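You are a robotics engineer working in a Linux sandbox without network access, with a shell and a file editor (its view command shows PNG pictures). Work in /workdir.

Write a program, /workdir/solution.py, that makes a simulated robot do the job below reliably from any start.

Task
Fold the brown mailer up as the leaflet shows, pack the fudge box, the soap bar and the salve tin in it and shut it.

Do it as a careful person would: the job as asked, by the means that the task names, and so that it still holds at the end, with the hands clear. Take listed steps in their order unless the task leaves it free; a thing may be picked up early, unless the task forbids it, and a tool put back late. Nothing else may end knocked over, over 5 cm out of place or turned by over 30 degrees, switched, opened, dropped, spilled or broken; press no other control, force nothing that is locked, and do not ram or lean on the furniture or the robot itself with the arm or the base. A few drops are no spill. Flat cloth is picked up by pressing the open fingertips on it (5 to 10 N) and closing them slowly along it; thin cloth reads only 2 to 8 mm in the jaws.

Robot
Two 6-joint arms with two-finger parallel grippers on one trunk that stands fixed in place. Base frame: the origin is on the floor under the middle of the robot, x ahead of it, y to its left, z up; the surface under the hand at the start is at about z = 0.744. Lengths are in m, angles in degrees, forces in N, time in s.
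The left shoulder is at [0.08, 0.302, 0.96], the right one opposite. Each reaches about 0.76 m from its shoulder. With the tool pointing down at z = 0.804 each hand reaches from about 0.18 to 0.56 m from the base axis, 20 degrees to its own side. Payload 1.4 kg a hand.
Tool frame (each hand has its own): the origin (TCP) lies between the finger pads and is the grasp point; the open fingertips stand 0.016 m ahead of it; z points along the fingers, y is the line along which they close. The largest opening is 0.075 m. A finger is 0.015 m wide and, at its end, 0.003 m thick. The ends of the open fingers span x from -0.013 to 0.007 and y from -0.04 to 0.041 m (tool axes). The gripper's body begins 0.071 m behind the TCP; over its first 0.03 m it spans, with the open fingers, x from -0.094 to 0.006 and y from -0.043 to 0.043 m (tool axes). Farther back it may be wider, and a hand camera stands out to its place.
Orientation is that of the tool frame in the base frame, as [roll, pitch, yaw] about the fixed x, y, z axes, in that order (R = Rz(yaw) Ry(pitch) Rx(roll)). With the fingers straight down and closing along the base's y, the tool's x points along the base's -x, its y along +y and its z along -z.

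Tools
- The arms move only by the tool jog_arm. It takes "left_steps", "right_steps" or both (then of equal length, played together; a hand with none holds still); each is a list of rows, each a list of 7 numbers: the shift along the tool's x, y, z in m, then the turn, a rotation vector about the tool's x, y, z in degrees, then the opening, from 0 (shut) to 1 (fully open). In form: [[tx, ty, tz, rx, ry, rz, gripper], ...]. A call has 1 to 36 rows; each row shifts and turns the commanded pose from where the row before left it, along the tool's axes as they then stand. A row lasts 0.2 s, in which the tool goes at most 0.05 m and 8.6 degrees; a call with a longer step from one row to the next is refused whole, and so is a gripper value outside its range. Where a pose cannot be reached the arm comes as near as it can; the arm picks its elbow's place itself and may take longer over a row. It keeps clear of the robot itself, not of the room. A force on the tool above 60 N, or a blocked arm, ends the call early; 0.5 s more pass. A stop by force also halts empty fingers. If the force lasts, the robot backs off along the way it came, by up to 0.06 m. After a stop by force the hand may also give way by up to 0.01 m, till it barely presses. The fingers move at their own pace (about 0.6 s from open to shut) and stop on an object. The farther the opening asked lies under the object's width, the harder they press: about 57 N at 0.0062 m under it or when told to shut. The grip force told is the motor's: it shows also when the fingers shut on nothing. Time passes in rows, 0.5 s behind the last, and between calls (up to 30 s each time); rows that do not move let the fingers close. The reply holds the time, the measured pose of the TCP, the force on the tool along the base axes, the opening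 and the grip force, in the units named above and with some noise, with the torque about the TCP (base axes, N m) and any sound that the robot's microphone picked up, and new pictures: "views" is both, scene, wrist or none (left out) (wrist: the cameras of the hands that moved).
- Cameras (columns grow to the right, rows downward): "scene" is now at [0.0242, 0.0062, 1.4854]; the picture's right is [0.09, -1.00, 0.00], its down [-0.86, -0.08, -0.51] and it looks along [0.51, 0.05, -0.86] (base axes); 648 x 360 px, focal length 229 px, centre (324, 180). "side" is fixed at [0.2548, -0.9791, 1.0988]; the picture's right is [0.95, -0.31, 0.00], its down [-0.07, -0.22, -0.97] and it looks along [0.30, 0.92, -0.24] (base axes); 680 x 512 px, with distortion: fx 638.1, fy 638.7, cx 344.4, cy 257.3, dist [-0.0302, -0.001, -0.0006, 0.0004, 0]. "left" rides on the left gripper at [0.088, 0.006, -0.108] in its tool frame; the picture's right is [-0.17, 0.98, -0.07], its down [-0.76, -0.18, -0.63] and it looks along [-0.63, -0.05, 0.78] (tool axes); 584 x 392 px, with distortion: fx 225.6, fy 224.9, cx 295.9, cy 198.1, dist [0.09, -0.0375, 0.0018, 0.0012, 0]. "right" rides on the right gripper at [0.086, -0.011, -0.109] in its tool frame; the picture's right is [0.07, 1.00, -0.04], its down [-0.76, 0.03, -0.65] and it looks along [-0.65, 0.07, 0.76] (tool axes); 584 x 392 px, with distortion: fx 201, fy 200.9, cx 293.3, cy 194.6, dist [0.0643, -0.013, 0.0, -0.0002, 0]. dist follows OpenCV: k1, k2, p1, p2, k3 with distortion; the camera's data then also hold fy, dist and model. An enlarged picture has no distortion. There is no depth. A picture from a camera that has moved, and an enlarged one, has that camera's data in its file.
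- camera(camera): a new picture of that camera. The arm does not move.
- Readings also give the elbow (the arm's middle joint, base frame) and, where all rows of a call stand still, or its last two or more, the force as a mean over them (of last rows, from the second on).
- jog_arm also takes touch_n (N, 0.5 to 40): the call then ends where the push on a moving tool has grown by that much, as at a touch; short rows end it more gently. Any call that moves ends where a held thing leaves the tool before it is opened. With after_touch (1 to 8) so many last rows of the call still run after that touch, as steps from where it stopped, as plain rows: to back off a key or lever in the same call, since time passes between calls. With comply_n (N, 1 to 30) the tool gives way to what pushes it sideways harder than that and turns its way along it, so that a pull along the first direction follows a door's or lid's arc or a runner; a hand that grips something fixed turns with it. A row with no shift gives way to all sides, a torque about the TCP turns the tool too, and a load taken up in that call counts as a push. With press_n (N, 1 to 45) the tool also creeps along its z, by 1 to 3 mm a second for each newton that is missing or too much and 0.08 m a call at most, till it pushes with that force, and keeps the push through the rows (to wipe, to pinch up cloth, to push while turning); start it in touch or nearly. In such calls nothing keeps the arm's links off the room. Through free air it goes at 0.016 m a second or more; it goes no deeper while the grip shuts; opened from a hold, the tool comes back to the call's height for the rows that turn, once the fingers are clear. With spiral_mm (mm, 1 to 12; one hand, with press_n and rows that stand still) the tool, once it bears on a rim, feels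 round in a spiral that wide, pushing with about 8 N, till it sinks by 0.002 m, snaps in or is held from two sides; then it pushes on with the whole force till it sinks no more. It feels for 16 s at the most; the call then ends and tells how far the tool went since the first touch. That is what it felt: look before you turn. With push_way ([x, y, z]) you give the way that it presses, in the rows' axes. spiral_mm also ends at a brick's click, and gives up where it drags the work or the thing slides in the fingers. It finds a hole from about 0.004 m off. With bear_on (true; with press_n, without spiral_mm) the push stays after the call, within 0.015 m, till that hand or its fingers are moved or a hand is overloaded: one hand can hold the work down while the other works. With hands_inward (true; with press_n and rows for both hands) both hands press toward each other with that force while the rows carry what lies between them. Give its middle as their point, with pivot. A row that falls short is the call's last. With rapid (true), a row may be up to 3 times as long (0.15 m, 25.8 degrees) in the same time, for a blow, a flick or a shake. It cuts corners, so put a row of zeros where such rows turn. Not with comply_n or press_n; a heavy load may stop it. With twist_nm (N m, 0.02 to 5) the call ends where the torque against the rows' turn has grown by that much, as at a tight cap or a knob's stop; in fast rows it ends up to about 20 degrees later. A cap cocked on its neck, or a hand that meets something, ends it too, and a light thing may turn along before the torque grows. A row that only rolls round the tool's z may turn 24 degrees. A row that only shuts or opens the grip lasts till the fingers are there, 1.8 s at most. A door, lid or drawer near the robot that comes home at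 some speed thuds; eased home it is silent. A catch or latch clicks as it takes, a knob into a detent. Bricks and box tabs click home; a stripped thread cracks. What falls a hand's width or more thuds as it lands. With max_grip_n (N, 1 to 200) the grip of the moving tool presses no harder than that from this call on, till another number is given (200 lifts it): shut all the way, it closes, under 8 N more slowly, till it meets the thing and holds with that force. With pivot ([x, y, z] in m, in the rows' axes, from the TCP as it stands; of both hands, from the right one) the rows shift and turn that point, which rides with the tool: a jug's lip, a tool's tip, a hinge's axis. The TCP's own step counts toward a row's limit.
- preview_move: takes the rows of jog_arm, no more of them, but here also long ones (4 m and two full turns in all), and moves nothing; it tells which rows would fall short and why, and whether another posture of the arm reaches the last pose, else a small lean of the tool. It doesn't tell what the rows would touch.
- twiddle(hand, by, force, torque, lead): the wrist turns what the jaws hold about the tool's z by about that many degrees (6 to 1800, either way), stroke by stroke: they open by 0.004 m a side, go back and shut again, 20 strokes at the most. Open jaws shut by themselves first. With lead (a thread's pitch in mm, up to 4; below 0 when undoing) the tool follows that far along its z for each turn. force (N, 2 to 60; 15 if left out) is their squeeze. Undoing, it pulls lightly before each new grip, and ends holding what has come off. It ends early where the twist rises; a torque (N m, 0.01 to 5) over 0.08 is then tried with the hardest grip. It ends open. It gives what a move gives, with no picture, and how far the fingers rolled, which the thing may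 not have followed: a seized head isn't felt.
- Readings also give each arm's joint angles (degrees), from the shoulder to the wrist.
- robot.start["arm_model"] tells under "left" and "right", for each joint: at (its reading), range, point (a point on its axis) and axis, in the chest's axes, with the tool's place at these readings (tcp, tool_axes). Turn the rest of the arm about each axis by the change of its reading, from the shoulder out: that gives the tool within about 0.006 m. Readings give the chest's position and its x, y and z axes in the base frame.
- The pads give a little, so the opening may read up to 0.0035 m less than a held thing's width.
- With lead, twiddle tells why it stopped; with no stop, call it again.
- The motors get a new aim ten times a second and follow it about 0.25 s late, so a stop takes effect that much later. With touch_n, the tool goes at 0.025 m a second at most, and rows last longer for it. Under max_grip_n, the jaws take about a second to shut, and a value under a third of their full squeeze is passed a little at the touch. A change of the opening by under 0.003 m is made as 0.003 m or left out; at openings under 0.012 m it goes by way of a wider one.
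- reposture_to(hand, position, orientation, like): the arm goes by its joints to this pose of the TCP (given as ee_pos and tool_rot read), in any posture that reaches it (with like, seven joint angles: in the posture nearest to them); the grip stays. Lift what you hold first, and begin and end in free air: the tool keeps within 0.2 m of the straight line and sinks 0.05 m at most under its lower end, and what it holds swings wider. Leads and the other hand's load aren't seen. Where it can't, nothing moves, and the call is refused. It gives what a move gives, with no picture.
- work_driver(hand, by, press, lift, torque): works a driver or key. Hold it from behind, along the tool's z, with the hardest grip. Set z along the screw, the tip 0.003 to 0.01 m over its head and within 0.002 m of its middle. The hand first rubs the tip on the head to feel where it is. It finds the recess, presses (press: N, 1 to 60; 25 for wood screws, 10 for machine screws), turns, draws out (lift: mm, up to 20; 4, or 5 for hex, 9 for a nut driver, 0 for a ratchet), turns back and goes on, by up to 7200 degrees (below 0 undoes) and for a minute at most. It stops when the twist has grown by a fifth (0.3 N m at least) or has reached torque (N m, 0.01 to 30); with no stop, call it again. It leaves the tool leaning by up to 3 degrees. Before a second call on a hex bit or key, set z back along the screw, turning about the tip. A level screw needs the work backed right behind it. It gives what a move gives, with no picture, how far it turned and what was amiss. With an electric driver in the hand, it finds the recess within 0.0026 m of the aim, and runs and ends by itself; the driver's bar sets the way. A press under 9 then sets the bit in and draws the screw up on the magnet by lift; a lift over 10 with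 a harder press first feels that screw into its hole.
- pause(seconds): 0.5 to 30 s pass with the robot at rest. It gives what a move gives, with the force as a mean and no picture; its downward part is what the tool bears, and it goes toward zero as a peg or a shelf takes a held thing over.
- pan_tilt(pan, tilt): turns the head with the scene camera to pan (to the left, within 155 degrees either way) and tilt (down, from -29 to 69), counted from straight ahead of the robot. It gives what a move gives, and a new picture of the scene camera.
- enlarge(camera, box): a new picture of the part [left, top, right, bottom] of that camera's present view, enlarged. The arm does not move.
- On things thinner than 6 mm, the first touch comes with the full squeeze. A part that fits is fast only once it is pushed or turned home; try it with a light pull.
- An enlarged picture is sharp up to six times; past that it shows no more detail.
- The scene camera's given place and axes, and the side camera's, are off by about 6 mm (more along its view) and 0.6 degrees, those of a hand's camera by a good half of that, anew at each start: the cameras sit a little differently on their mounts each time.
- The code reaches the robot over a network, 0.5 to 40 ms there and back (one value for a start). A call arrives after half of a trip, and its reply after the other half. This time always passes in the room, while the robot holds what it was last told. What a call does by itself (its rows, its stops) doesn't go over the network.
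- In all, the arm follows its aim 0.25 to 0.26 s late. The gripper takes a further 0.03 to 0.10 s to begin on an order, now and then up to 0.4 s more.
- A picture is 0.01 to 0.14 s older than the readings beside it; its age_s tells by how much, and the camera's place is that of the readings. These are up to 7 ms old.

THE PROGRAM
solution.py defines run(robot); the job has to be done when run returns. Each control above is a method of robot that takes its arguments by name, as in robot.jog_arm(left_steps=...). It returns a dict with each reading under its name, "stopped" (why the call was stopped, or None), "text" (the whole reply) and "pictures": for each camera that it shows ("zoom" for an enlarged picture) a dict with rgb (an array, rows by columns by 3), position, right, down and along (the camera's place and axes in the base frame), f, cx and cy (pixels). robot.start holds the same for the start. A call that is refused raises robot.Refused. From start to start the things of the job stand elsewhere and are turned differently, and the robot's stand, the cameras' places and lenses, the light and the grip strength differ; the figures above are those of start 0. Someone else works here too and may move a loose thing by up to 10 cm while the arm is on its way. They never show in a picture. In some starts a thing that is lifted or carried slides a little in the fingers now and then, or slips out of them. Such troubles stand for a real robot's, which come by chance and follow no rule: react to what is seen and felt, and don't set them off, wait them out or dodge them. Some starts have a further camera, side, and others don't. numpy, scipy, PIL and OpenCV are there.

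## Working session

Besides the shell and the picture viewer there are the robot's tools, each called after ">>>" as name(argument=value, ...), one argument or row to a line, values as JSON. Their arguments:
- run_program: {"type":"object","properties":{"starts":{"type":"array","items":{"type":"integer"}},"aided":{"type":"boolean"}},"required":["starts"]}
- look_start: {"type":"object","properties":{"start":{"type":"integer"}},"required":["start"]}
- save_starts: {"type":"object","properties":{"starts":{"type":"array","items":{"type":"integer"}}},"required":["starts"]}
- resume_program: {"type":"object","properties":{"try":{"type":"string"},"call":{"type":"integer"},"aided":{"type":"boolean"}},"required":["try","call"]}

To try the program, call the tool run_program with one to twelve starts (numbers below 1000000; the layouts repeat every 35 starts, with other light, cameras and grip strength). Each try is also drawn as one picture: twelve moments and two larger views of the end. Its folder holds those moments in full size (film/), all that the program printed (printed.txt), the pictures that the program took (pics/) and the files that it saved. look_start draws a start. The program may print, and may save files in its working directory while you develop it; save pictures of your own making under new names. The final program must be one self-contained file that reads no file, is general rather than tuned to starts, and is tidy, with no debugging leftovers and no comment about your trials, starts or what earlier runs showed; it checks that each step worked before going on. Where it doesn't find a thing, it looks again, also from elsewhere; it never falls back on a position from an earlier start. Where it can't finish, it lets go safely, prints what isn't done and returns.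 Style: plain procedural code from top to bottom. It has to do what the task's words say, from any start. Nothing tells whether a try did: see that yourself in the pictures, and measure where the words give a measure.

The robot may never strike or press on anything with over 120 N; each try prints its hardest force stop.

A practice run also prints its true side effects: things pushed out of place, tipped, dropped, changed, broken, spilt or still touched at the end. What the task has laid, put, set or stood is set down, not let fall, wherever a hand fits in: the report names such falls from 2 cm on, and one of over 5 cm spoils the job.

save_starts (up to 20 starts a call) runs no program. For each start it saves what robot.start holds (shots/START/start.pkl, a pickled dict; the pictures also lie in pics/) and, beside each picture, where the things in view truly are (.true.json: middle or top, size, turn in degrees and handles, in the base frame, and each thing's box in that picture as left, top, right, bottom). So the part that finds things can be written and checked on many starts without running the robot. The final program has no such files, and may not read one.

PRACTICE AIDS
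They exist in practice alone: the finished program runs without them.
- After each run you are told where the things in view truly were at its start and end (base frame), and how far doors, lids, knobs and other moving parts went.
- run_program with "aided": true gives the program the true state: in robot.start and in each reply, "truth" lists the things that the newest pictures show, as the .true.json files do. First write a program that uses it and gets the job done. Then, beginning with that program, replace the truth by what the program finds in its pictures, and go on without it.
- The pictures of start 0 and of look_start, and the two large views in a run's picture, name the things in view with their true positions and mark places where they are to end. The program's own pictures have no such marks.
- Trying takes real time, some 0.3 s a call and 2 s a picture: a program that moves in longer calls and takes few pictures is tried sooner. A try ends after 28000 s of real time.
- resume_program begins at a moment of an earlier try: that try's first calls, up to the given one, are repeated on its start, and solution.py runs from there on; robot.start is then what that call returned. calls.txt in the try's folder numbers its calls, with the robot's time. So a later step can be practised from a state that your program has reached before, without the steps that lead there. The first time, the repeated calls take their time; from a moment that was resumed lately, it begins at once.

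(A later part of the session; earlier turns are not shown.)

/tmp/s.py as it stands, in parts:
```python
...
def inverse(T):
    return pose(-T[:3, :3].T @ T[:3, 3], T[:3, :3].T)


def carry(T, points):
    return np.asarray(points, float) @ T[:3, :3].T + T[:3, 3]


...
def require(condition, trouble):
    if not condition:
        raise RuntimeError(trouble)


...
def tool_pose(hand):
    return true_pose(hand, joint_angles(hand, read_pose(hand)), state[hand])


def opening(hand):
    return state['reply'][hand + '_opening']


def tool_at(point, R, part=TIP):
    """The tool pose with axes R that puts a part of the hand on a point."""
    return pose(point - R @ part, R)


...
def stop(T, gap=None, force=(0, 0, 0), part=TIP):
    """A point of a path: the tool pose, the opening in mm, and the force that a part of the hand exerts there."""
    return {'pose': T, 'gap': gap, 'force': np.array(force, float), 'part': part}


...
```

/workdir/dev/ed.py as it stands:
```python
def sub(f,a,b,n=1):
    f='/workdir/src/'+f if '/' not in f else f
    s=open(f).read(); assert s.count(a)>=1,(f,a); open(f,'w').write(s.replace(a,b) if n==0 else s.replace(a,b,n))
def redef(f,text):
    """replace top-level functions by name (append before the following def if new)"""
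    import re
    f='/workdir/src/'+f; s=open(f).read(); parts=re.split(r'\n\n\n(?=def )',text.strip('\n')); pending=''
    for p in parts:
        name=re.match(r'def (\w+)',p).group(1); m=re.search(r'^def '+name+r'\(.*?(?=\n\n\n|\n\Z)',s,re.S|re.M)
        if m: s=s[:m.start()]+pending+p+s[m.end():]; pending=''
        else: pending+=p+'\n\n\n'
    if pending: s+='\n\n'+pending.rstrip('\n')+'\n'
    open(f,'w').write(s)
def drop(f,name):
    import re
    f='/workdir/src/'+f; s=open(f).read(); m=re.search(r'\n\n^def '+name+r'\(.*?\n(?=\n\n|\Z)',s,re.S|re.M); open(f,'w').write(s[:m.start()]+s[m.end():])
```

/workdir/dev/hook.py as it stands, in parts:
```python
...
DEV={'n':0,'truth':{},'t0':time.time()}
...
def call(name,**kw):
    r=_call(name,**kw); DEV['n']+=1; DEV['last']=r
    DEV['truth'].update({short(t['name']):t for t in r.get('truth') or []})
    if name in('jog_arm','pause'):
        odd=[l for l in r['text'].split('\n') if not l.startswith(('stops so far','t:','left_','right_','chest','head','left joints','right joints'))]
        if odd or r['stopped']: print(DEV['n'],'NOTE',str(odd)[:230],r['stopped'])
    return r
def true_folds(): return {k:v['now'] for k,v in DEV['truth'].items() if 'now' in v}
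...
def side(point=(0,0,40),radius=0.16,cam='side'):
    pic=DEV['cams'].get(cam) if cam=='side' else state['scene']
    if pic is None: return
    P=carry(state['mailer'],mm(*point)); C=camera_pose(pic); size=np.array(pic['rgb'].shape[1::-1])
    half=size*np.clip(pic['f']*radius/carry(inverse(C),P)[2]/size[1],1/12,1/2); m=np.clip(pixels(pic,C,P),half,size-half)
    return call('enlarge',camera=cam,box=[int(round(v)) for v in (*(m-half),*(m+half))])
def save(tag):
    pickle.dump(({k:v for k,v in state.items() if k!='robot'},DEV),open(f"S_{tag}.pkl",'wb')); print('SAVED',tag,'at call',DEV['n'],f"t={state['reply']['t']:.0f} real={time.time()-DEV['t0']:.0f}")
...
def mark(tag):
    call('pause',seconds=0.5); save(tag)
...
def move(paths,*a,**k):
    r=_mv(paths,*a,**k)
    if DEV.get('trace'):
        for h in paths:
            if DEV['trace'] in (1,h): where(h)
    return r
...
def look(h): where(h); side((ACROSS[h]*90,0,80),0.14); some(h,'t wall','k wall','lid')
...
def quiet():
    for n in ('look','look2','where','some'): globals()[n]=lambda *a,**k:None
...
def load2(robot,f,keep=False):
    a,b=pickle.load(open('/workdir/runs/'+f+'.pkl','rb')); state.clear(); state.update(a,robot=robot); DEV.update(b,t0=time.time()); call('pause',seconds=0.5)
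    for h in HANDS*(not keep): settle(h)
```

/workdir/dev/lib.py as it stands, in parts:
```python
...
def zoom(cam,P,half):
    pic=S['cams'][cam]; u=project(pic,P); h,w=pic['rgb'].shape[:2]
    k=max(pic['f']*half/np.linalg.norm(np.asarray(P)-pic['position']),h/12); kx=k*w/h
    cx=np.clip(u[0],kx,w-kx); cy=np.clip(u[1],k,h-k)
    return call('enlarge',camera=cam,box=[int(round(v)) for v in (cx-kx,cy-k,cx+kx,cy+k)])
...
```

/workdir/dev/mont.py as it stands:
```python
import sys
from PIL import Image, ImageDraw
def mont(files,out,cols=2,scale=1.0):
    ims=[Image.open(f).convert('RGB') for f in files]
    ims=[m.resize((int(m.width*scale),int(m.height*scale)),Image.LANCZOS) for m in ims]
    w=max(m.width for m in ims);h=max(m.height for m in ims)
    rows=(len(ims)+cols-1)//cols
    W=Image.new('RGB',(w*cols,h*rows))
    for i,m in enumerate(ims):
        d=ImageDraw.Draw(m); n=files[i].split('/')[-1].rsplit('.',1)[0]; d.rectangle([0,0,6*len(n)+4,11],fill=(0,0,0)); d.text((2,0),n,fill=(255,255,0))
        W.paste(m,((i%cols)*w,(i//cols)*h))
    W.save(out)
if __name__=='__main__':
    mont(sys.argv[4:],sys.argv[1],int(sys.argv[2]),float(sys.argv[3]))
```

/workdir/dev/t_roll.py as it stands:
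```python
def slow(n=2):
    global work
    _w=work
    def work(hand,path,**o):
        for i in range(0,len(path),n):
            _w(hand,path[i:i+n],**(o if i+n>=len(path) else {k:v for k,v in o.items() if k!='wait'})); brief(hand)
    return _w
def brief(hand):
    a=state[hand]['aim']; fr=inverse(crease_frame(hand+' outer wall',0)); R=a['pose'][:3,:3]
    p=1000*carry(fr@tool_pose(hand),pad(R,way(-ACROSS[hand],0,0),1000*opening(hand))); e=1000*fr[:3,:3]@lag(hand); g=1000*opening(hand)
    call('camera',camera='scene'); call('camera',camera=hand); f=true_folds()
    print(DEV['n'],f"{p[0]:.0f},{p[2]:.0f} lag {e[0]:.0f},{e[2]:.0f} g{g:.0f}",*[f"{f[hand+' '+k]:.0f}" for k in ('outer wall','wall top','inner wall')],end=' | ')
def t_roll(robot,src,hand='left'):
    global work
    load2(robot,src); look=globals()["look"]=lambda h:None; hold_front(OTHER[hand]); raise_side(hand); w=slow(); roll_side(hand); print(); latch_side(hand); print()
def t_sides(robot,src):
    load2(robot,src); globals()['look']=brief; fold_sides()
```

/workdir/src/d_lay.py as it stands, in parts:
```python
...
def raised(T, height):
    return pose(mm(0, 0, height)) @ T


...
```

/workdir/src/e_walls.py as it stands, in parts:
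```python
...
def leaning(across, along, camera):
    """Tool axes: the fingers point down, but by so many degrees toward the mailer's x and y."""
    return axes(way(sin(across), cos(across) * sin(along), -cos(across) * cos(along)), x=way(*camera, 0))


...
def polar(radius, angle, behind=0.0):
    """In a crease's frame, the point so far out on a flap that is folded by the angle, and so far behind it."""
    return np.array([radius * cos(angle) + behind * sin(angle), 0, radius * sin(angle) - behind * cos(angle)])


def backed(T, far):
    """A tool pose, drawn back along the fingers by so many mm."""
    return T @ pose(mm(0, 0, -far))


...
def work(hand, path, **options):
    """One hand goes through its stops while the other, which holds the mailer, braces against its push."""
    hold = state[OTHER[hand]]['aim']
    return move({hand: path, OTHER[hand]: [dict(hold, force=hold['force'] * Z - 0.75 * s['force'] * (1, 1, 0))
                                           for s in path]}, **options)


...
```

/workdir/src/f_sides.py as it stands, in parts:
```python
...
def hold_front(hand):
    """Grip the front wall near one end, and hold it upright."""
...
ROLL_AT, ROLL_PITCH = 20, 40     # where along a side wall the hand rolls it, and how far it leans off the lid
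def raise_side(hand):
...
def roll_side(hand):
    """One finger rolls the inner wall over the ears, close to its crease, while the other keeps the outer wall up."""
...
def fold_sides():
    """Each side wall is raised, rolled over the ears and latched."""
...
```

```bash
cd /workdir && cat > /tmp/e.py <<'EOF'
exec(open('/workdir/dev/ed.py').read())
redef('f_sides.py', '''
def astride(hand, gap, newtons=0, height=22, tilt=0):
    """The stop at which the fingers stand on both sides of a double wall, and the palm presses toward its top."""
    tip = on(ACROSS[hand] * (95 - max(gap - 10, 0) / 2), ROLL_AT + 9, height)
    return stop(tool_at(tip, leaning(ACROSS[hand] * tilt, 46, (0, -1))), gap, newtons * way(0, 0.06, -1), mm(6, 0, -71))


def pinch_side(hand):
    """Pinch the double wall shut, so that its tabs stand over their slots. The hand rocks to lift them off the floor."""
    wide = 25
    for _ in range(5):
        work(hand, [astride(hand, wide), astride(hand, wide), astride(hand, wide - 6, tilt=-2)]
             + [dict(astride(hand, gap, tilt=tilt), gap=0) for gap, tilt in ((15, -5), (10, -9))], wait=0.8, max_grip_n=40)
        look(hand)
        wide = 1000 * opening(hand) + 6
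        if wide < 17:
            return True
    return False


def latch_side(hand):
    """The palm presses the tabs into their slots while the fingers ease their pinch."""
    before = state['clicks']
    work(hand, [astride(hand, 24, 1, 44), astride(hand, 27, 2, 32)])
    for gap, newtons, tilt in ((8.5, 28, 0), (8, 30, 0), (9, 30, 2), (7.5, 32, 3), (8.5, 32, -3)):
        if state['clicks'] >= before + 2 or not pinch_side(hand):
            break
        pressed = astride(hand, gap, newtons, 17, tilt)
        work(hand, [astride(hand, 0, tilt=tilt), astride(hand, gap, tilt=tilt), astride(hand, gap, 4, 17, tilt), pressed], wait=1)
        look(hand)
        work(hand, [dict(pressed, gap=14)], wait=1.2)
        look(hand)
        work(hand, [astride(hand, 14, 3, 17, tilt)])
    free = astride(hand, 26, 0, 26)
    work(hand, [free, free, stop(raised(backed(free['pose'], 40), 45))], max_grip_n=200)
    require(state['clicks'] > before, f'the tabs of the {hand} wall did not click home')
''')
EOF
python3 /tmp/e.py
```

```text
(no output)
```

>>> resume_program(
  try="123_start77",
  call=240,
  aided=true,
)

```text
start 77: the program crashed; ended at 434 s after 50 calls; force stops 0; side effects: farm box front is still touched; picture: runs/132_start77/film.png
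truly, at the start (base frame, m): brown mailer middle [0.43, -0.096, 0.749], turned 6.0 degrees; fudge box middle [0.646, 0.25, 0.758], turned -129.0 degrees; brown mailer inside top [0.429, -0.092, 0.751], turned 6.0 degrees; soap bar middle [0.499, 0.264, 0.758], turned -7.0 degrees; salve tin middle [0.378, -0.332, 0.757], turned 83.0 degrees; brown mailer left front ear middle [0.319, -0.199, 0.749], turned to -0.0 degrees (shut 90.0, open 0.0); brown mailer left lid wing middle [0.299, 0.073, 0.749], turned to 0.0 degrees (shut 90.0, open 0.0); brown mailer lid middle [0.41, 0.084, 0.749], turned to -0.0 degrees (shut 90.0, open 0.0); brown mailer left outer wall middle [0.3, -0.11, 0.749], turned to -0.0 degrees (shut 90.0, open 0.0); brown mailer front wall middle [0.44, -0.187, 0.749], turned to 0.0 degrees (shut 90.0, open 0.0); brown mailer tuck flap middle [0.4, 0.17, 0.749], turned to -0.0 degrees (shut 90.0, open 0.0); brown mailer left wall top middle [0.264, -0.114, 0.749], turned to 0.0 degrees (shut 90.0, open 0.0); brown mailer left back ear middle [0.299, -0.02, 0.749], turned to 0.0 degrees (shut 90.0, open 0.0); brown mailer left inner wall middle [0.229, -0.118, 0.749], turned to 0.0 degrees (shut 90.0, open 0.0); brown mailer back wall middle [0.42, -0.005, 0.749], turned to -0.0 degrees (shut 90.0, open 0.0); brown mailer right lid wing middle [0.52, 0.097, 0.749], turned to 0.0 degrees (shut 90.0, open 0.0)
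truly, at the end (base frame, m): brown mailer middle [0.412, 0.004, 0.749], turned -89.0 degrees; fudge box middle [0.431, 0.446, 0.758], turned -128.0 degrees; brown mailer inside top [0.416, 0.004, 0.751], turned -89.0 degrees; soap bar middle [0.557, 0.422, 0.758], turned -6.0 degrees; salve tin middle [0.378, -0.332, 0.757], turned 83.0 degrees; brown mailer right front ear middle [0.381, -0.092, 0.78], turned to 89.1 degrees (shut 90.0, open 0.0); brown mailer left inner wall middle [0.41, 0.114, 0.819], turned to 66.5 degrees (shut 90.0, open 0.0); brown mailer front wall middle [0.353, 0.003, 0.781], turned to 90.9 degrees (shut 90.0, open 0.0); brown mailer left wall top middle [0.409, 0.143, 0.803], turned to 39.3 degrees (shut 90.0, open 0.0); brown mailer left front ear middle [0.378, 0.099, 0.78], turned to 89.5 degrees (shut 90.0, open 0.0); brown mailer left lid wing middle [0.479, 0.116, 0.872], turned to 0.3 degrees (shut 90.0, open 0.0); brown mailer left back ear middle [0.444, 0.1, 0.781], turned to 88.2 degrees (shut 90.0, open 0.0); brown mailer left outer wall middle [0.41, 0.123, 0.775], turned to 51.2 degrees (shut 90.0, open 0.0); brown mailer right back ear middle [0.447, -0.09, 0.781], turned to 91.2 degrees (shut 90.0, open 0.0); brown mailer right outer wall middle [0.414, -0.127, 0.749], turned to 0.2 degrees (shut 90.0, open 0.0); brown mailer lid middle [0.481, 0.005, 0.871], turned to -6.7 degrees (shut 90.0, open 0.0)
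truly, parts that move: brown mailer left front ear turns from 90 (shut) to 0 (open) degrees: -0 at the start, -0 to 92.2 on the way, 89.5 at the end; brown mailer left lid wing turns from 90 (shut) to 0 (open) degrees: 0 at the start, 0 to 0.3 on the way, 0.3 at the end; brown mailer lid turns from 90 (shut) to 0 (open) degrees: -0 at the start, -6.7 to -0 on the way, -6.7 at the end; brown mailer left outer wall turns from 90 (shut) to 0 (open) degrees: -0 at the start, -0 to 89.8 on the way, 51.2 at the end; brown mailer front wall turns from 90 (shut) to 0 (open) degrees: 0 at the start, 0 to 92.3 on the way, 90.9 at the end; brown mailer tuck flap turns from 90 (shut) to 0 (open) degrees: -0 at the start, -0 to -0 on the way, -0 at the end; brown mailer left wall top turns from 90 (shut) to 0 (open) degrees: 0 at the start, 0 to 72.5 on the way, 39.3 at the end; brown mailer left back ear turns from 90 (shut) to 0 (open) degrees: 0 at the start, 0 to 89.6 on the way, 88.2 at the end
slide 249 t=383 moved 1,-2,0.0 fw=92 | err 1.1,-0.8,-0.4 true lfe=92 rfe=89 row=0 rwt=0
right_back_wall 255 t=392 moved 0,1,0.0 bw=89 | err 1.1,-0.3,-0.4 true lfe=92 rfe=89 rwt=0
260 44 43 left at [-214.6  -34.1   51.7] err [ 2.2 -3.1  1. ] F [ 5.8 -1.5 -3.4] gap 75.0 q [  6.  17. 126.  23.  66.  13.]
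     lfe=92 lw=0 low=1 lwt=4 lbe=88 liw=12
raise_side 269 t=412 moved 0,0,0.0 low=89 lwt=20 liw=15 | err 0.3,-0.7,0.1 true lfe=92 lwt=12 liw=24 rfe=89
273 -7,38 lag -5,9 g20 89 72 101 | 277 -8,22 lag 1,-0 g13 90 66 110 | 280 -8,23 lag 1,-1 g13 90 65 111 | 283 -8,23 lag 1,-0 g13 90 65 111 | 286 -8,23 lag 1,-0 g13 90 64 112 | 289 -8,24 lag 1,-1 g13 90 64 112 | Traceback (most recent call last):
  File "<frozen runpy>", line 203, in _run_module_as_main
  File "<frozen runpy>", line 88, in _run_code
  File "solution.py", line 2, in run
    def run(robot): t_sides(robot,'123_start77/S_ears')
                    ~~~~~~~^^^^^^^^^^^^^^^^^^^^^^^^^^^^
  File "<string>", line 17, in t_sides
  File "/workdir/src/f_sides.py", line 167, in fold_sides
    latch_side(hand)
    ~~~~~~~~~~^^^^^^
  File "/workdir/src/f_sides.py", line 158, in latch_side
    require(state['clicks'] > before, f'the tabs of the {hand} wall did not click home')
    ~~~~~~~^^^^^^^^^^^^^^^^^^^^^^^^^^^^^^^^^^^^^^^^^^^^^^^^^^^^^^^^^^^^^^^^^^^^^^^^^^^^^
  File "/workdir/src/a_base.py", line 95, in require
    raise RuntimeError(trouble)
RuntimeError: the tabs of the left wall did not click home
```

```bash
cd /workdir && cat > /tmp/e.py <<'EOF'
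exec(open('/workdir/dev/ed.py').read())
redef('f_sides.py', '''
def pinch_side(hand):
    """Pinch the double wall shut, so that its tabs stand over their slots. The hand rocks to lift them off the floor."""
    wide = 26
    for _ in range(6):
        work(hand, [dict(astride(hand, wide - 6, tilt=tilt), gap=gap) for gap, tilt in ((wide, 4), (wide, 8), (0, 8), (0, 8))]
             + [astride(hand, 0, tilt=4), astride(hand, 0)], wait=0.8, max_grip_n=40)
        look(hand)
        if opening(hand) < 0.01:
            return True
        wide = 1000 * opening(hand) + 8
    return False
''')
EOF
python3 /tmp/e.py; cat >> dev/t_roll.py <<'EOF'
def t_sides(robot,src):
    load2(robot,src); globals()['look']=brief; globals()['some']=lambda *a:None
    try: fold_sides()
    except RuntimeError as e: print('FAILED',e)
EOF
```

```text
(no output)
```

>>> resume_program(
  try="123_start77",
  call=240,
  aided=true,
)

```text
start 77: the program ran to its end; ended at 472 s after 83 calls; force stops 0; side effects: farm box front is still touched; picture: runs/133_start77/film.png
truly, at the start (base frame, m): brown mailer middle [0.43, -0.096, 0.749], turned 6.0 degrees; fudge box middle [0.646, 0.25, 0.758], turned -129.0 degrees; brown mailer inside top [0.429, -0.092, 0.751], turned 6.0 degrees; soap bar middle [0.499, 0.264, 0.758], turned -7.0 degrees; salve tin middle [0.378, -0.332, 0.757], turned 83.0 degrees; brown mailer left front ear middle [0.319, -0.199, 0.749], turned to -0.0 degrees (shut 90.0, open 0.0); brown mailer left lid wing middle [0.299, 0.073, 0.749], turned to 0.0 degrees (shut 90.0, open 0.0); brown mailer lid middle [0.41, 0.084, 0.749], turned to -0.0 degrees (shut 90.0, open 0.0); brown mailer left outer wall middle [0.3, -0.11, 0.749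], turned to -0.0 degrees (shut 90.0, open 0.0); brown mailer front wall middle [0.44, -0.187, 0.749], turned to 0.0 degrees (shut 90.0, open 0.0); brown mailer tuck flap middle [0.4, 0.17, 0.749], turned to -0.0 degrees (shut 90.0, open 0.0); brown mailer left wall top middle [0.264, -0.114, 0.749], turned to 0.0 degrees (shut 90.0, open 0.0); brown mailer left back ear middle [0.299, -0.02, 0.749], turned to 0.0 degrees (shut 90.0, open 0.0); brown mailer left inner wall middle [0.229, -0.118, 0.749], turned to 0.0 degrees (shut 90.0, open 0.0); brown mailer back wall middle [0.42, -0.005, 0.749], turned to -0.0 degrees (shut 90.0, open 0.0); brown mailer right lid wing middle [0.52, 0.097, 0.749], turned to 0.0 degrees (shut 90.0, open 0.0)
truly, at the end (base frame, m): brown mailer middle [0.414, 0.002, 0.749], turned -90.0 degrees; fudge box middle [0.431, 0.446, 0.758], turned -128.0 degrees; brown mailer inside top [0.418, 0.002, 0.751], turned -90.0 degrees; soap bar middle [0.557, 0.422, 0.758], turned -6.0 degrees; salve tin middle [0.378, -0.332, 0.757], turned 83.0 degrees; brown mailer right front ear middle [0.382, -0.093, 0.78], turned to 89.1 degrees (shut 90.0, open 0.0); brown mailer left inner wall middle [0.415, 0.109, 0.817], turned to 68.5 degrees (shut 90.0, open 0.0); brown mailer front wall middle [0.356, 0.002, 0.781], turned to 91.2 degrees (shut 90.0, open 0.0); brown mailer left wall top middle [0.415, 0.14, 0.804], turned to 41.8 degrees (shut 90.0, open 0.0); brown mailer left front ear middle [0.383, 0.097, 0.78], turned to 89.5 degrees (shut 90.0, open 0.0); brown mailer left lid wing middle [0.482, 0.113, 0.872], turned to 0.3 degrees (shut 90.0, open 0.0); brown mailer left outer wall middle [0.415, 0.12, 0.775], turned to 51.8 degrees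 (shut 90.0, open 0.0); brown mailer left back ear middle [0.448, 0.097, 0.781], turned to 88.2 degrees (shut 90.0, open 0.0); brown mailer right back ear middle [0.447, -0.093, 0.781], turned to 91.2 degrees (shut 90.0, open 0.0); brown mailer right outer wall middle [0.414, -0.129, 0.749], turned to 0.2 degrees (shut 90.0, open 0.0); brown mailer lid middle [0.481, 0.002, 0.871], turned to -6.6 degrees (shut 90.0, open 0.0)
truly, parts that move: brown mailer left front ear turns from 90 (shut) to 0 (open) degrees: -0 at the start, -0 to 92.2 on the way, 89.5 at the end; brown mailer left lid wing turns from 90 (shut) to 0 (open) degrees: 0 at the start, 0 to 0.3 on the way, 0.3 at the end; brown mailer lid turns from 90 (shut) to 0 (open) degrees: -0 at the start, -6.7 to -0 on the way, -6.6 at the end; brown mailer left outer wall turns from 90 (shut) to 0 (open) degrees: -0 at the start, -0 to 90.4 on the way, 51.8 at the end; brown mailer front wall turns from 90 (shut) to 0 (open) degrees: 0 at the start, 0 to 92.3 on the way, 91.2 at the end; brown mailer tuck flap turns from 90 (shut) to 0 (open) degrees: -0 at the start, -0 to -0 on the way, -0 at the end; brown mailer left wall top turns from 90 (shut) to 0 (open) degrees: 0 at the start, 0 to 77.1 on the way, 41.8 at the end; brown mailer left back ear turns from 90 (shut) to 0 (open) degrees: 0 at the start, 0 to 90 on the way, 88.2 at the end
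slide 249 t=383 moved 1,-2,0.0 fw=92 | err 1.1,-0.8,-0.4 true lfe=92 rfe=89 row=0 rwt=0
right_back_wall 255 t=392 moved 0,1,0.0 bw=89 | err 1.1,-0.2,-0.4 true lfe=92 rfe=89 rwt=0
260 44 43 left at [-215.2  -34.1   51.2] err [ 1.6 -3.1  0.5] F [ 6.4 -0.5 -3.5] gap 75.0 q [  6.  17. 126.  22.  66.  13.]
raise_side 267 t=412 moved 1,0,0.0 low=89 lwt=20 liw=15 | err 1.4,-0.5,-0.0 true lfe=92 lwt=12 liw=22 rfe=89
271 -7,42 lag -4,5 g20 89 77 93 | 275 -7,24 lag -1,-2 g9 90 68 112 | 278 -5,8 lag 0,1 g10 90 69 110 | 281 -8,8 lag 1,1 g14 90 70 109 | 285 -6,21 lag -2,-0 g9 90 67 113 | 288 -4,7 lag -0,1 g9 90 68 112 | 291 -8,7 lag 2,1 g14 90 71 105 | 295 -7,21 lag -0,-0 g8 90 64 116 | 298 -4,6 lag -0,1 g9 90 69 111 | 301 -7,7 lag 1,1 g14 90 70 109 | 305 -7,21 lag -0,-1 g8 90 66 114 | 308 -4,6 lag 0,1 g10 90 72 108 | 311 -6,7 lag 1,1 g14 90 70 109 | 315 -7,22 lag -0,-2 g8 90 65 115 | 318 -5,7 lag 1,2 g10 90 70 110 | 321 -8,7 lag 2,2 g14 90 70 108 | FAILED the tabs of the left wall did not click home
```

```bash
cd /workdir && cat >> dev/t_roll.py <<'EOF'
def fine(hand,tag=''):
    a=state[hand]['aim']; Mi=inverse(state['mailer']); T=Mi@tool_pose(hand); r=state['reply']
    F=-Mi[:3,:3]@r.get(hand+'_mean force',r[hand+'_force'])
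    call('camera',camera='scene'); call('camera',camera=hand); f=true_folds(); o,t,i=[f[hand+' '+k] for k in ('outer wall','wall top','inner wall')]
    tab=polar(65,o)+polar(6.9,o+t)+polar(65.8,o+t+i)+(98.3,0,1.5)
    print(DEV['n'],tag,'tip',np.round(1000*carry(T,TIP)),f"pitch {np.degrees(np.arctan2(T[1,2],-T[2,2])):.0f} tilt {ACROSS[hand]*np.degrees(np.arcsin(T[0,2])):.0f} g{1000*opening(hand):.1f} F",np.round(F),f"{o:.1f} {t:.1f} {i:.1f} tab {tab[0]:.1f},{tab[2]:.1f}")
EOF
cat > solution.py <<'EOF'
exec(open('/workdir/dev/hook.py').read()); exec(open('/workdir/dev/t_roll.py').read())
def run(robot):
    hand='left'; load2(robot,'123_start77/S_ears'); quiet(); hold_front('right'); raise_side(hand); roll_side(hand)
    work(hand, [astride(hand, 24, 1, 44), astride(hand, 27, 2, 32)]); pinch_side(hand); mark('pinched'); fine(hand,'pinch')
    gap,newtons,tilt=8.5,28,0
    pressed = astride(hand, gap, newtons, 17, tilt)
    work(hand, [astride(hand, gap, tilt=tilt)], wait=1); fine(hand,'eased')
    for n in (4,12,20,28):
        work(hand, [astride(hand, gap, n, 17, tilt)], wait=1); fine(hand,n)
    side((-92,-20,45),0.065); side((-92,-20,45),0.065,'scene')
    work(hand, [dict(pressed,gap=14)], wait=1); fine(hand,'open')
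    side((-92,-20,45),0.065)
EOF
```

```text
(no output)
```

>>> resume_program(
  try="123_start77",
  call=240,
  aided=true,
)

```text
start 77: the program ran to its end; ended at 437 s after 55 calls; force stops 0; side effects: farm box front is still touched; farm box left roll is still touched; picture: runs/134_start77/film.png
truly, at the start (base frame, m): brown mailer middle [0.43, -0.096, 0.749], turned 6.0 degrees; fudge box middle [0.646, 0.25, 0.758], turned -129.0 degrees; brown mailer inside top [0.429, -0.092, 0.751], turned 6.0 degrees; soap bar middle [0.499, 0.264, 0.758], turned -7.0 degrees; salve tin middle [0.378, -0.332, 0.757], turned 83.0 degrees; brown mailer left front ear middle [0.319, -0.199, 0.749], turned to -0.0 degrees (shut 90.0, open 0.0); brown mailer left lid wing middle [0.299, 0.073, 0.749], turned to 0.0 degrees (shut 90.0, open 0.0); brown mailer lid middle [0.41, 0.084, 0.749], turned to -0.0 degrees (shut 90.0, open 0.0); brown mailer left outer wall middle [0.3, -0.11, 0.749], turned to -0.0 degrees (shut 90.0, open 0.0); brown mailer front wall middle [0.44, -0.187, 0.749], turned to 0.0 degrees (shut 90.0, open 0.0); brown mailer tuck flap middle [0.4, 0.17, 0.749], turned to -0.0 degrees (shut 90.0, open 0.0); brown mailer left wall top middle [0.264, -0.114, 0.749], turned to 0.0 degrees (shut 90.0, open 0.0); brown mailer left back ear middle [0.299, -0.02, 0.749], turned to 0.0 degrees (shut 90.0, open 0.0); brown mailer left inner wall middle [0.229, -0.118, 0.749], turned to 0.0 degrees (shut 90.0, open 0.0); brown mailer back wall middle [0.42, -0.005, 0.749], turned to -0.0 degrees (shut 90.0, open 0.0); brown mailer right lid wing middle [0.52, 0.097, 0.749], turned to 0.0 degrees (shut 90.0, open 0.0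)
truly, at the end (base frame, m): brown mailer middle [0.413, 0.003, 0.749], turned -89.0 degrees; fudge box middle [0.431, 0.446, 0.758], turned -128.0 degrees; brown mailer inside top [0.417, 0.003, 0.751], turned -89.0 degrees; soap bar middle [0.557, 0.422, 0.758], turned -6.0 degrees; salve tin middle [0.378, -0.332, 0.757], turned 83.0 degrees; brown mailer left inner wall middle [0.412, 0.094, 0.785], turned to 107.0 degrees (shut 90.0, open 0.0); brown mailer left outer wall middle [0.412, 0.101, 0.782], turned to 89.8 degrees (shut 90.0, open 0.0); brown mailer left back ear middle [0.445, 0.098, 0.781], turned to 89.5 degrees (shut 90.0, open 0.0); brown mailer left wall top middle [0.412, 0.098, 0.815], turned to 70.4 degrees (shut 90.0, open 0.0); brown mailer right front ear middle [0.382, -0.093, 0.78], turned to 89.1 degrees (shut 90.0, open 0.0); brown mailer left front ear middle [0.38, 0.098, 0.78], turned to 89.6 degrees (shut 90.0, open 0.0); brown mailer front wall middle [0.354, 0.002, 0.781], turned to 91.1 degrees (shut 90.0, open 0.0); brown mailer right back ear middle [0.447, -0.091, 0.781], turned to 91.2 degrees (shut 90.0, open 0.0); brown mailer right outer wall middle [0.414, -0.128, 0.749], turned to 0.0 degrees (shut 90.0, open 0.0); brown mailer back wall middle [0.472, 0.004, 0.782], turned to 89.2 degrees (shut 90.0, open 0.0); brown mailer left lid wing middle [0.479, 0.115, 0.872], turned to 0.2 degrees (shut 90.0, open 0.0)
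truly, parts that move: brown mailer left front ear turns from 90 (shut) to 0 (open) degrees: -0 at the start, -0 to 92.2 on the way, 89.6 at the end; brown mailer left lid wing turns from 90 (shut) to 0 (open) degrees: 0 at the start, 0 to 0.2 on the way, 0.2 at the end; brown mailer lid turns from 90 (shut) to 0 (open) degrees: -0 at the start, -6.7 to -0 on the way, -6.7 at the end; brown mailer left outer wall turns from 90 (shut) to 0 (open) degrees: -0 at the start, -0 to 90.3 on the way, 89.8 at the end; brown mailer front wall turns from 90 (shut) to 0 (open) degrees: 0 at the start, 0 to 92.3 on the way, 91.1 at the end; brown mailer tuck flap turns from 90 (shut) to 0 (open) degrees: -0 at the start, -0 to -0 on the way, -0 at the end; brown mailer left wall top turns from 90 (shut) to 0 (open) degrees: 0 at the start, 0 to 72.4 on the way, 70.4 at the end; brown mailer left back ear turns from 90 (shut) to 0 (open) degrees: 0 at the start, 0 to 89.8 on the way, 89.5 at the end
slide 249 t=383 moved 1,-1,-0.2 fw=90 | err 0.7,-0.4,-0.6 true lfe=92 rfe=89 rwt=0
right_back_wall 255 t=393 moved 0,1,0.2 bw=88 t=24 lw=6 | err 1.3,-0.1,-0.3 true rfe=89 rwt=0
raise_side 267 t=412 moved -0,0,0.0 low=89 lwt=20 liw=16 | err -0.1,-0.1,-0.1 true lfe=92 lwt=11 liw=27 lw=0 rfe=89
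SAVED pinched at call 272 t=425 real=129
274 pinch tip [-97.  30.  23.] pitch 46 tilt 1 g8.4 F [-1. -1.  1.] 90.1 66.7 113.2 tab 91.8,3.4
277 eased tip [-97.  30.  23.] pitch 46 tilt 0 g8.4 F [ 1.  1. -1.] 90.1 67.9 112.1 tab 91.9,3.3
280 4 tip [-96.  28.  21.] pitch 46 tilt 0 g8.4 F [ 2.  3. -9.] 90.1 67.9 112.1 tab 91.9,3.3
283 12 tip [-96.  28.  20.] pitch 46 tilt 0 g8.4 F [  1.   4. -16.] 90.1 67.9 112.1 tab 91.9,3.3
286 20 tip [-97.  27.  17.] pitch 46 tilt 0 g8.4 F [  2.   5. -23.] 90.2 68.0 112.0 tab 91.9,3.3
289 28 tip [-100.   23.   11.] pitch 46 tilt 1 g8.4 F [  1.   7. -27.] 90.3 68.1 111.9 tab 91.9,3.2
294 open tip [-98.  22.   9.] pitch 45 tilt 1 g14.3 F [  1.   5. -29.] 89.8 70.4 107.0 tab 88.8,3.1
```

```bash
cd /workdir && cat dev/v.sh; dev/v.sh 2 1 zoom '$!{h;d}' 134_start77 >/dev/null 2>&1; ls runs/134_start77/pics | grep zoom.png | tail -3; python3 - <<'EOF'
from PIL import Image
import glob
f=sorted(glob.glob('/workdir/runs/134_start77/pics/*zoom.png'))[-3:]
im=[Image.open(x) for x in f]; print([i.size for i in im])
W=im[0].size[0]+im[1].size[0]; o=Image.new('RGB',(W,max(i.size[1] for i in im))); o.paste(im[0],(0,0)); o.paste(im[1],(im[0].size[0],0)); o.save('/workdir/pics/m.png')
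EOF
```

```text
#!/bin/bash
# v.sh cols scale [grep] [sed range] [run]
R=${5:-$(ls -d /workdir/runs/* | tail -1)}
rm -f /workdir/pics/m.png
python3 /workdir/dev/mont.py /workdir/pics/m.png $1 $2 $(ls $R/pics/*.png | grep -v /000_ | grep -E "${3:-.}" | sed -n "${4:-p}")
330_zoom.png
331_zoom.png
335_zoom.png
[(680, 513), (648, 360), (680, 513)]
```

View /workdir/pics/m.png

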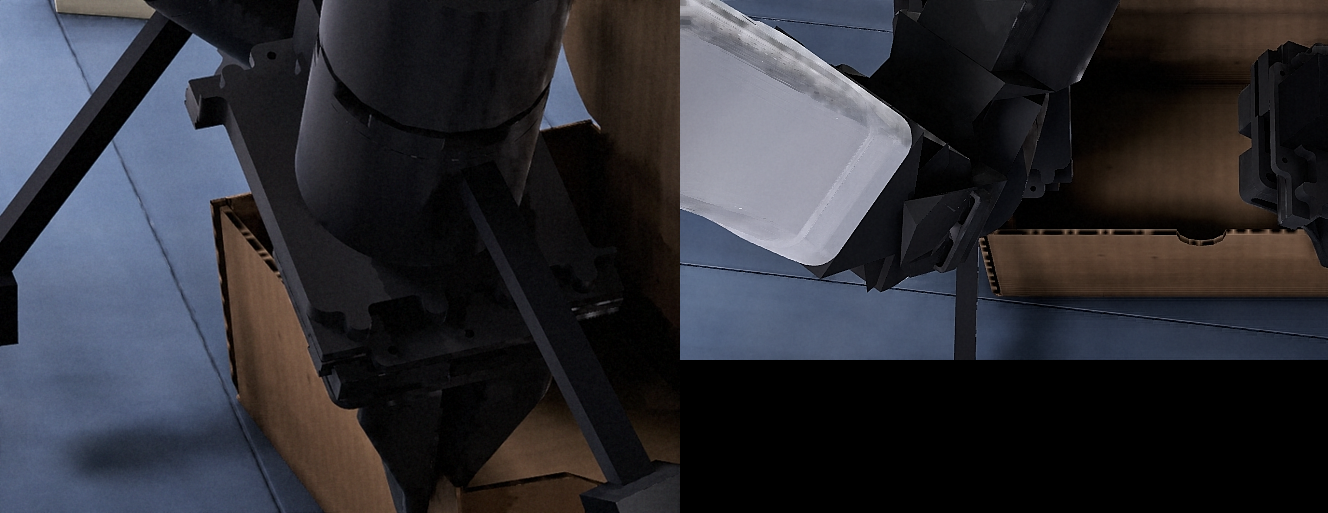

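```bash
cd /workdir && sed -i 's/g{1000\*opening(hand):.1f} F"/g{1000*opening(hand):.1f}\/{r[hand+"_grasp_force"]:.0f} F"/' dev/t_roll.py && grep -n "pause" runs/134_start77/calls.txt | tail -2; cat > solution.py <<'EOF'
exec(open('/workdir/dev/hook.py').read()); exec(open('/workdir/dev/t_roll.py').read())
def run(robot):
    hand='left'; load2(robot,'134_start77/S_pinched',True); quiet(); fine(hand,'pinch')
    def w(s,tag,**k): move({hand:[s]},wait=1,**k); fine(hand,tag)
    w(astride(hand,0),'20',max_grip_n=20)
    w(astride(hand,0),'10',max_grip_n=10)
    w(astride(hand,0),'40',max_grip_n=40)
    w(astride(hand,0),'5',max_grip_n=5)
    w(astride(hand,0,tilt=2),'tilt')
    for n in (4,12,20,28):
        w(astride(hand, 0, n, 17, 2),n)
EOF
```

```text
241:241 374.6 s pause
272:272 424.9 s pause
```

>>> resume_program(
  try="134_start77",
  call=272,
  aided=true,
)

```text
start 77: the program ran to its end; ended at 442 s after 30 calls; force stops 0; side effects: farm box front is still touched; farm box left side is still touched; farm box left inner is still touched; farm box left roll is still touched; picture: runs/135_start77/film.png
truly, at the start (base frame, m): brown mailer middle [0.43, -0.096, 0.749], turned 6.0 degrees; fudge box middle [0.646, 0.25, 0.758], turned -129.0 degrees; brown mailer inside top [0.429, -0.092, 0.751], turned 6.0 degrees; soap bar middle [0.499, 0.264, 0.758], turned -7.0 degrees; salve tin middle [0.378, -0.332, 0.757], turned 83.0 degrees; brown mailer left front ear middle [0.319, -0.199, 0.749], turned to -0.0 degrees (shut 90.0, open 0.0); brown mailer left lid wing middle [0.299, 0.073, 0.749], turned to 0.0 degrees (shut 90.0, open 0.0); brown mailer lid middle [0.41, 0.084, 0.749], turned to -0.0 degrees (shut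 90.0, open 0.0); brown mailer left outer wall middle [0.3, -0.11, 0.749], turned to -0.0 degrees (shut 90.0, open 0.0); brown mailer front wall middle [0.44, -0.187, 0.749], turned to 0.0 degrees (shut 90.0, open 0.0); brown mailer tuck flap middle [0.4, 0.17, 0.749], turned to -0.0 degrees (shut 90.0, open 0.0); brown mailer left wall top middle [0.264, -0.114, 0.749], turned to 0.0 degrees (shut 90.0, open 0.0); brown mailer left back ear middle [0.299, -0.02, 0.749], turned to 0.0 degrees (shut 90.0, open 0.0); brown mailer left inner wall middle [0.229, -0.118, 0.749], turned to 0.0 degrees (shut 90.0, open 0.0); brown mailer back wall middle [0.42, -0.005, 0.749], turned to -0.0 degrees (shut 90.0, open 0.0); brown mailer right lid wing middle [0.52, 0.097, 0.749], turned to 0.0 degrees (shut 90.0, open 0.0)
truly, at the end (base frame, m): brown mailer middle [0.413, 0.003, 0.749], turned -89.0 degrees; fudge box middle [0.431, 0.446, 0.758], turned -128.0 degrees; brown mailer inside top [0.417, 0.003, 0.751], turned -89.0 degrees; soap bar middle [0.557, 0.422, 0.758], turned -6.0 degrees; salve tin middle [0.378, -0.332, 0.757], turned 83.0 degrees; brown mailer left outer wall middle [0.412, 0.101, 0.782], turned to 90.3 degrees (shut 90.0, open 0.0); brown mailer left inner wall middle [0.412, 0.095, 0.784], turned to 102.0 degrees (shut 90.0, open 0.0); brown mailer left back ear middle [0.445, 0.098, 0.781], turned to 89.8 degrees (shut 90.0, open 0.0); brown mailer left wall top middle [0.412, 0.097, 0.815], turned to 78.2 degrees (shut 90.0, open 0.0); brown mailer right front ear middle [0.382, -0.093, 0.78], turned to 89.1 degrees (shut 90.0, open 0.0); brown mailer left front ear middle [0.38, 0.098, 0.78], turned to 89.8 degrees (shut 90.0, open 0.0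); brown mailer front wall middle [0.355, 0.002, 0.781], turned to 91.1 degrees (shut 90.0, open 0.0); brown mailer right back ear middle [0.447, -0.091, 0.781], turned to 91.2 degrees (shut 90.0, open 0.0); brown mailer right outer wall middle [0.414, -0.128, 0.749], turned to 0.0 degrees (shut 90.0, open 0.0); brown mailer back wall middle [0.472, 0.003, 0.782], turned to 89.3 degrees (shut 90.0, open 0.0); brown mailer left lid wing middle [0.479, 0.115, 0.872], turned to 0.2 degrees (shut 90.0, open 0.0)
truly, parts that move: brown mailer left front ear turns from 90 (shut) to 0 (open) degrees: -0 at the start, -0 to 92.2 on the way, 89.8 at the end; brown mailer left lid wing turns from 90 (shut) to 0 (open) degrees: 0 at the start, 0 to 0.2 on the way, 0.2 at the end; brown mailer lid turns from 90 (shut) to 0 (open) degrees: -0 at the start, -6.7 to -0 on the way, -6.7 at the end; brown mailer left outer wall turns from 90 (shut) to 0 (open) degrees: -0 at the start, -0 to 90.4 on the way, 90.3 at the end; brown mailer front wall turns from 90 (shut) to 0 (open) degrees: 0 at the start, 0 to 92.3 on the way, 91.1 at the end; brown mailer tuck flap turns from 90 (shut) to 0 (open) degrees: -0 at the start, -0 to -0 on the way, -0 at the end; brown mailer left wall top turns from 90 (shut) to 0 (open) degrees: 0 at the start, 0 to 78.2 on the way, 78.2 at the end; brown mailer left back ear turns from 90 (shut) to 0 (open) degrees: 0 at the start, 0 to 90 on the way, 89.8 at the end
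275 pinch tip [-97.  30.  23.] pitch 46 tilt 1 g8.4/36 F [-1. -1.  0.] 90.1 66.7 113.2 tab 91.8,3.4
278 20 tip [-96.  29.  23.] pitch 46 tilt 0 g8.4/36 F [-0. -1. -1.] 90.1 66.7 113.2 tab 91.8,3.4
281 10 tip [-97.  30.  23.] pitch 46 tilt 0 g8.4/36 F [ 1.  1. -2.] 90.1 66.7 113.3 tab 92.0,3.4
284 40 tip [-96.  29.  23.] pitch 46 tilt 0 g8.4/37 F [ 3.  2. -2.] 90.2 66.7 113.3 tab 92.0,3.4
287 5 tip [-97.  30.  22.] pitch 46 tilt 1 g8.4/37 F [ 1.  2. -1.] 90.2 66.7 113.3 tab 92.0,3.4
290 tilt tip [-96.  29.  23.] pitch 46 tilt 2 g8.7/38 F [3. 1. 0.] 90.4 66.8 113.1 tab 91.8,3.4
293 4 tip [-96.  29.  21.] pitch 47 tilt 3 g9.9/6 F [ 3.  5. -9.] 90.4 67.1 112.8 tab 91.8,3.3
296 12 tip [-97.  29.  19.] pitch 46 tilt 3 g9.9/6 F [  2.   4. -14.] 90.4 68.9 111.1 tab 91.9,3.1
299 20 tip [-98.  28.  17.] pitch 46 tilt 3 g9.9/8 F [  0.   5. -22.] 90.4 72.8 107.3 tab 91.8,2.7
302 28 tip [-101.   23.    9.] pitch 45 tilt 4 g9.9/7 F [ -1.   5. -28.] 90.3 78.2 102.0 tab 91.8,2.1
```

```bash
cd /workdir && cat > solution.py <<'EOF'
exec(open('/workdir/dev/hook.py').read()); exec(open('/workdir/dev/t_roll.py').read())
def run(robot):
    hand='left'; load2(robot,'134_start77/S_pinched',True); quiet(); fine(hand,'pinch')
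    def w(s,tag,**k): work(hand,[s],wait=0.6,**k); fine(hand,tag)
    w(astride(hand,10.5),'ease')
    w(astride(hand,10.5,4,17),4)
    for t in (0,4,8,12):
        w(astride(hand, 10.5, 26, 17, t),t)
    w(dict(astride(hand, 10.5, 26, 17, 12),gap=22),'open')
EOF
```

```text
(no output)
```

>>> resume_program(
  try="134_start77",
  call=272,
  aided=true,
)

```text
start 77: the program ran to its end; ended at 437 s after 24 calls; force stops 0; side effects: farm box front is still touched; farm box left side is still touched; farm box left inner is still touched; farm box left roll is still touched; picture: runs/136_start77/film.png
truly, at the start (base frame, m): brown mailer middle [0.43, -0.096, 0.749], turned 6.0 degrees; fudge box middle [0.646, 0.25, 0.758], turned -129.0 degrees; brown mailer inside top [0.429, -0.092, 0.751], turned 6.0 degrees; soap bar middle [0.499, 0.264, 0.758], turned -7.0 degrees; salve tin middle [0.378, -0.332, 0.757], turned 83.0 degrees; brown mailer left front ear middle [0.319, -0.199, 0.749], turned to -0.0 degrees (shut 90.0, open 0.0); brown mailer left lid wing middle [0.299, 0.073, 0.749], turned to 0.0 degrees (shut 90.0, open 0.0); brown mailer lid middle [0.41, 0.084, 0.749], turned to -0.0 degrees (shut 90.0, open 0.0); brown mailer left outer wall middle [0.3, -0.11, 0.749], turned to -0.0 degrees (shut 90.0, open 0.0); brown mailer front wall middle [0.44, -0.187, 0.749], turned to 0.0 degrees (shut 90.0, open 0.0); brown mailer tuck flap middle [0.4, 0.17, 0.749], turned to -0.0 degrees (shut 90.0, open 0.0); brown mailer left wall top middle [0.264, -0.114, 0.749], turned to 0.0 degrees (shut 90.0, open 0.0); brown mailer left back ear middle [0.299, -0.02, 0.749], turned to 0.0 degrees (shut 90.0, open 0.0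); brown mailer left inner wall middle [0.229, -0.118, 0.749], turned to 0.0 degrees (shut 90.0, open 0.0); brown mailer back wall middle [0.42, -0.005, 0.749], turned to -0.0 degrees (shut 90.0, open 0.0); brown mailer right lid wing middle [0.52, 0.097, 0.749], turned to 0.0 degrees (shut 90.0, open 0.0)
truly, at the end (base frame, m): brown mailer middle [0.413, 0.003, 0.749], turned -89.0 degrees; fudge box middle [0.431, 0.446, 0.758], turned -128.0 degrees; brown mailer inside top [0.417, 0.003, 0.751], turned -89.0 degrees; soap bar middle [0.557, 0.422, 0.758], turned -6.0 degrees; salve tin middle [0.378, -0.332, 0.757], turned 83.0 degrees; brown mailer left outer wall middle [0.412, 0.101, 0.782], turned to 90.4 degrees (shut 90.0, open 0.0); brown mailer left inner wall middle [0.412, 0.094, 0.782], turned to 86.2 degrees (shut 90.0, open 0.0); brown mailer left back ear middle [0.445, 0.098, 0.781], turned to 90.0 degrees (shut 90.0, open 0.0); brown mailer right front ear middle [0.382, -0.093, 0.78], turned to 89.1 degrees (shut 90.0, open 0.0); brown mailer left front ear middle [0.38, 0.097, 0.78], turned to 90.0 degrees (shut 90.0, open 0.0); brown mailer front wall middle [0.354, 0.002, 0.781], turned to 91.0 degrees (shut 90.0, open 0.0); brown mailer right back ear middle [0.447, -0.091, 0.781], turned to 91.2 degrees (shut 90.0, open 0.0); brown mailer right outer wall middle [0.414, -0.128, 0.749], turned to 0.0 degrees (shut 90.0, open 0.0); brown mailer back wall middle [0.472, 0.003, 0.782], turned to 89.3 degrees (shut 90.0, open 0.0); brown mailer left lid wing middle [0.479, 0.115, 0.872], turned to 0.2 degrees (shut 90.0, open 0.0); brown mailer right wall top middle [0.414, -0.164, 0.749], turned to 0.0 degrees (shut 90.0, open 0.0)
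truly, parts that move: brown mailer left front ear turns from 90 (shut) to 0 (open) degrees: -0 at the start, -0 to 90 on the way, 90 at the end; brown mailer left lid wing turns from 90 (shut) to 0 (open) degrees: 0 at the start, 0 to 0.2 on the way, 0.2 at the end; brown mailer lid turns from 90 (shut) to 0 (open) degrees: -0 at the start, -0 to -0 on the way, -0 at the end; brown mailer left outer wall turns from 90 (shut) to 0 (open) degrees: -0 at the start, -0 to 90.4 on the way, 90.4 at the end; brown mailer front wall turns from 90 (shut) to 0 (open) degrees: 0 at the start, 0 to 91.2 on the way, 91 at the end; brown mailer tuck flap turns from 90 (shut) to 0 (open) degrees: -0 at the start, -0 to -0 on the way, -0 at the end; brown mailer left wall top turns from 90 (shut) to 0 (open) degrees: 0 at the start, 0 to 94 on the way, 94 at the end; brown mailer left back ear turns from 90 (shut) to 0 (open) degrees: 0 at the start, 0 to 90 on the way, 90 at the end
275 pinch tip [-97.  30.  23.] pitch 46 tilt 1 g8.4/36 F [-1. -1.  0.] 90.1 66.7 113.2 tab 91.8,3.4
278 ease tip [-96.  29.  23.] pitch 46 tilt 0 g9.6/2 F [ 0.  0. -1.] 90.1 67.5 112.1 tab 91.5,3.3
281 4 tip [-97.  29.  20.] pitch 46 tilt 1 g9.6/2 F [ 1.  3. -7.] 89.9 71.2 108.5 tab 91.4,2.9
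282 NOTE ['heard: click, click'] None
284 0 tip [-100.   23.    9.] pitch 45 tilt 1 g9.6/1 F [ -0.   4. -26.] 89.7 83.9 96.5 tab 91.9,1.5
287 4 tip [-98.  23.   9.] pitch 44 tilt 4 g11.8/13 F [  4.   5. -26.] 90.4 94.0 86.4 tab 91.9,0.2
290 8 tip [-99.  23.   8.] pitch 44 tilt 8 g15.2/30 F [  9.   9. -28.] 90.4 94.0 86.4 tab 91.9,0.2
293 12 tip [-100.   23.    7.] pitch 44 tilt 11 g19.5/37 F [ 15.  13. -29.] 90.4 94.0 86.4 tab 91.9,0.2
296 open tip [-101.   26.   12.] pitch 45 tilt 13 g24.2/11 F [  3.   6. -27.] 90.4 94.0 86.2 tab 91.7,0.2
```

```bash
cd /workdir && sed -i 's/10\.5/13/g' solution.py
```

```text
(no output)
```

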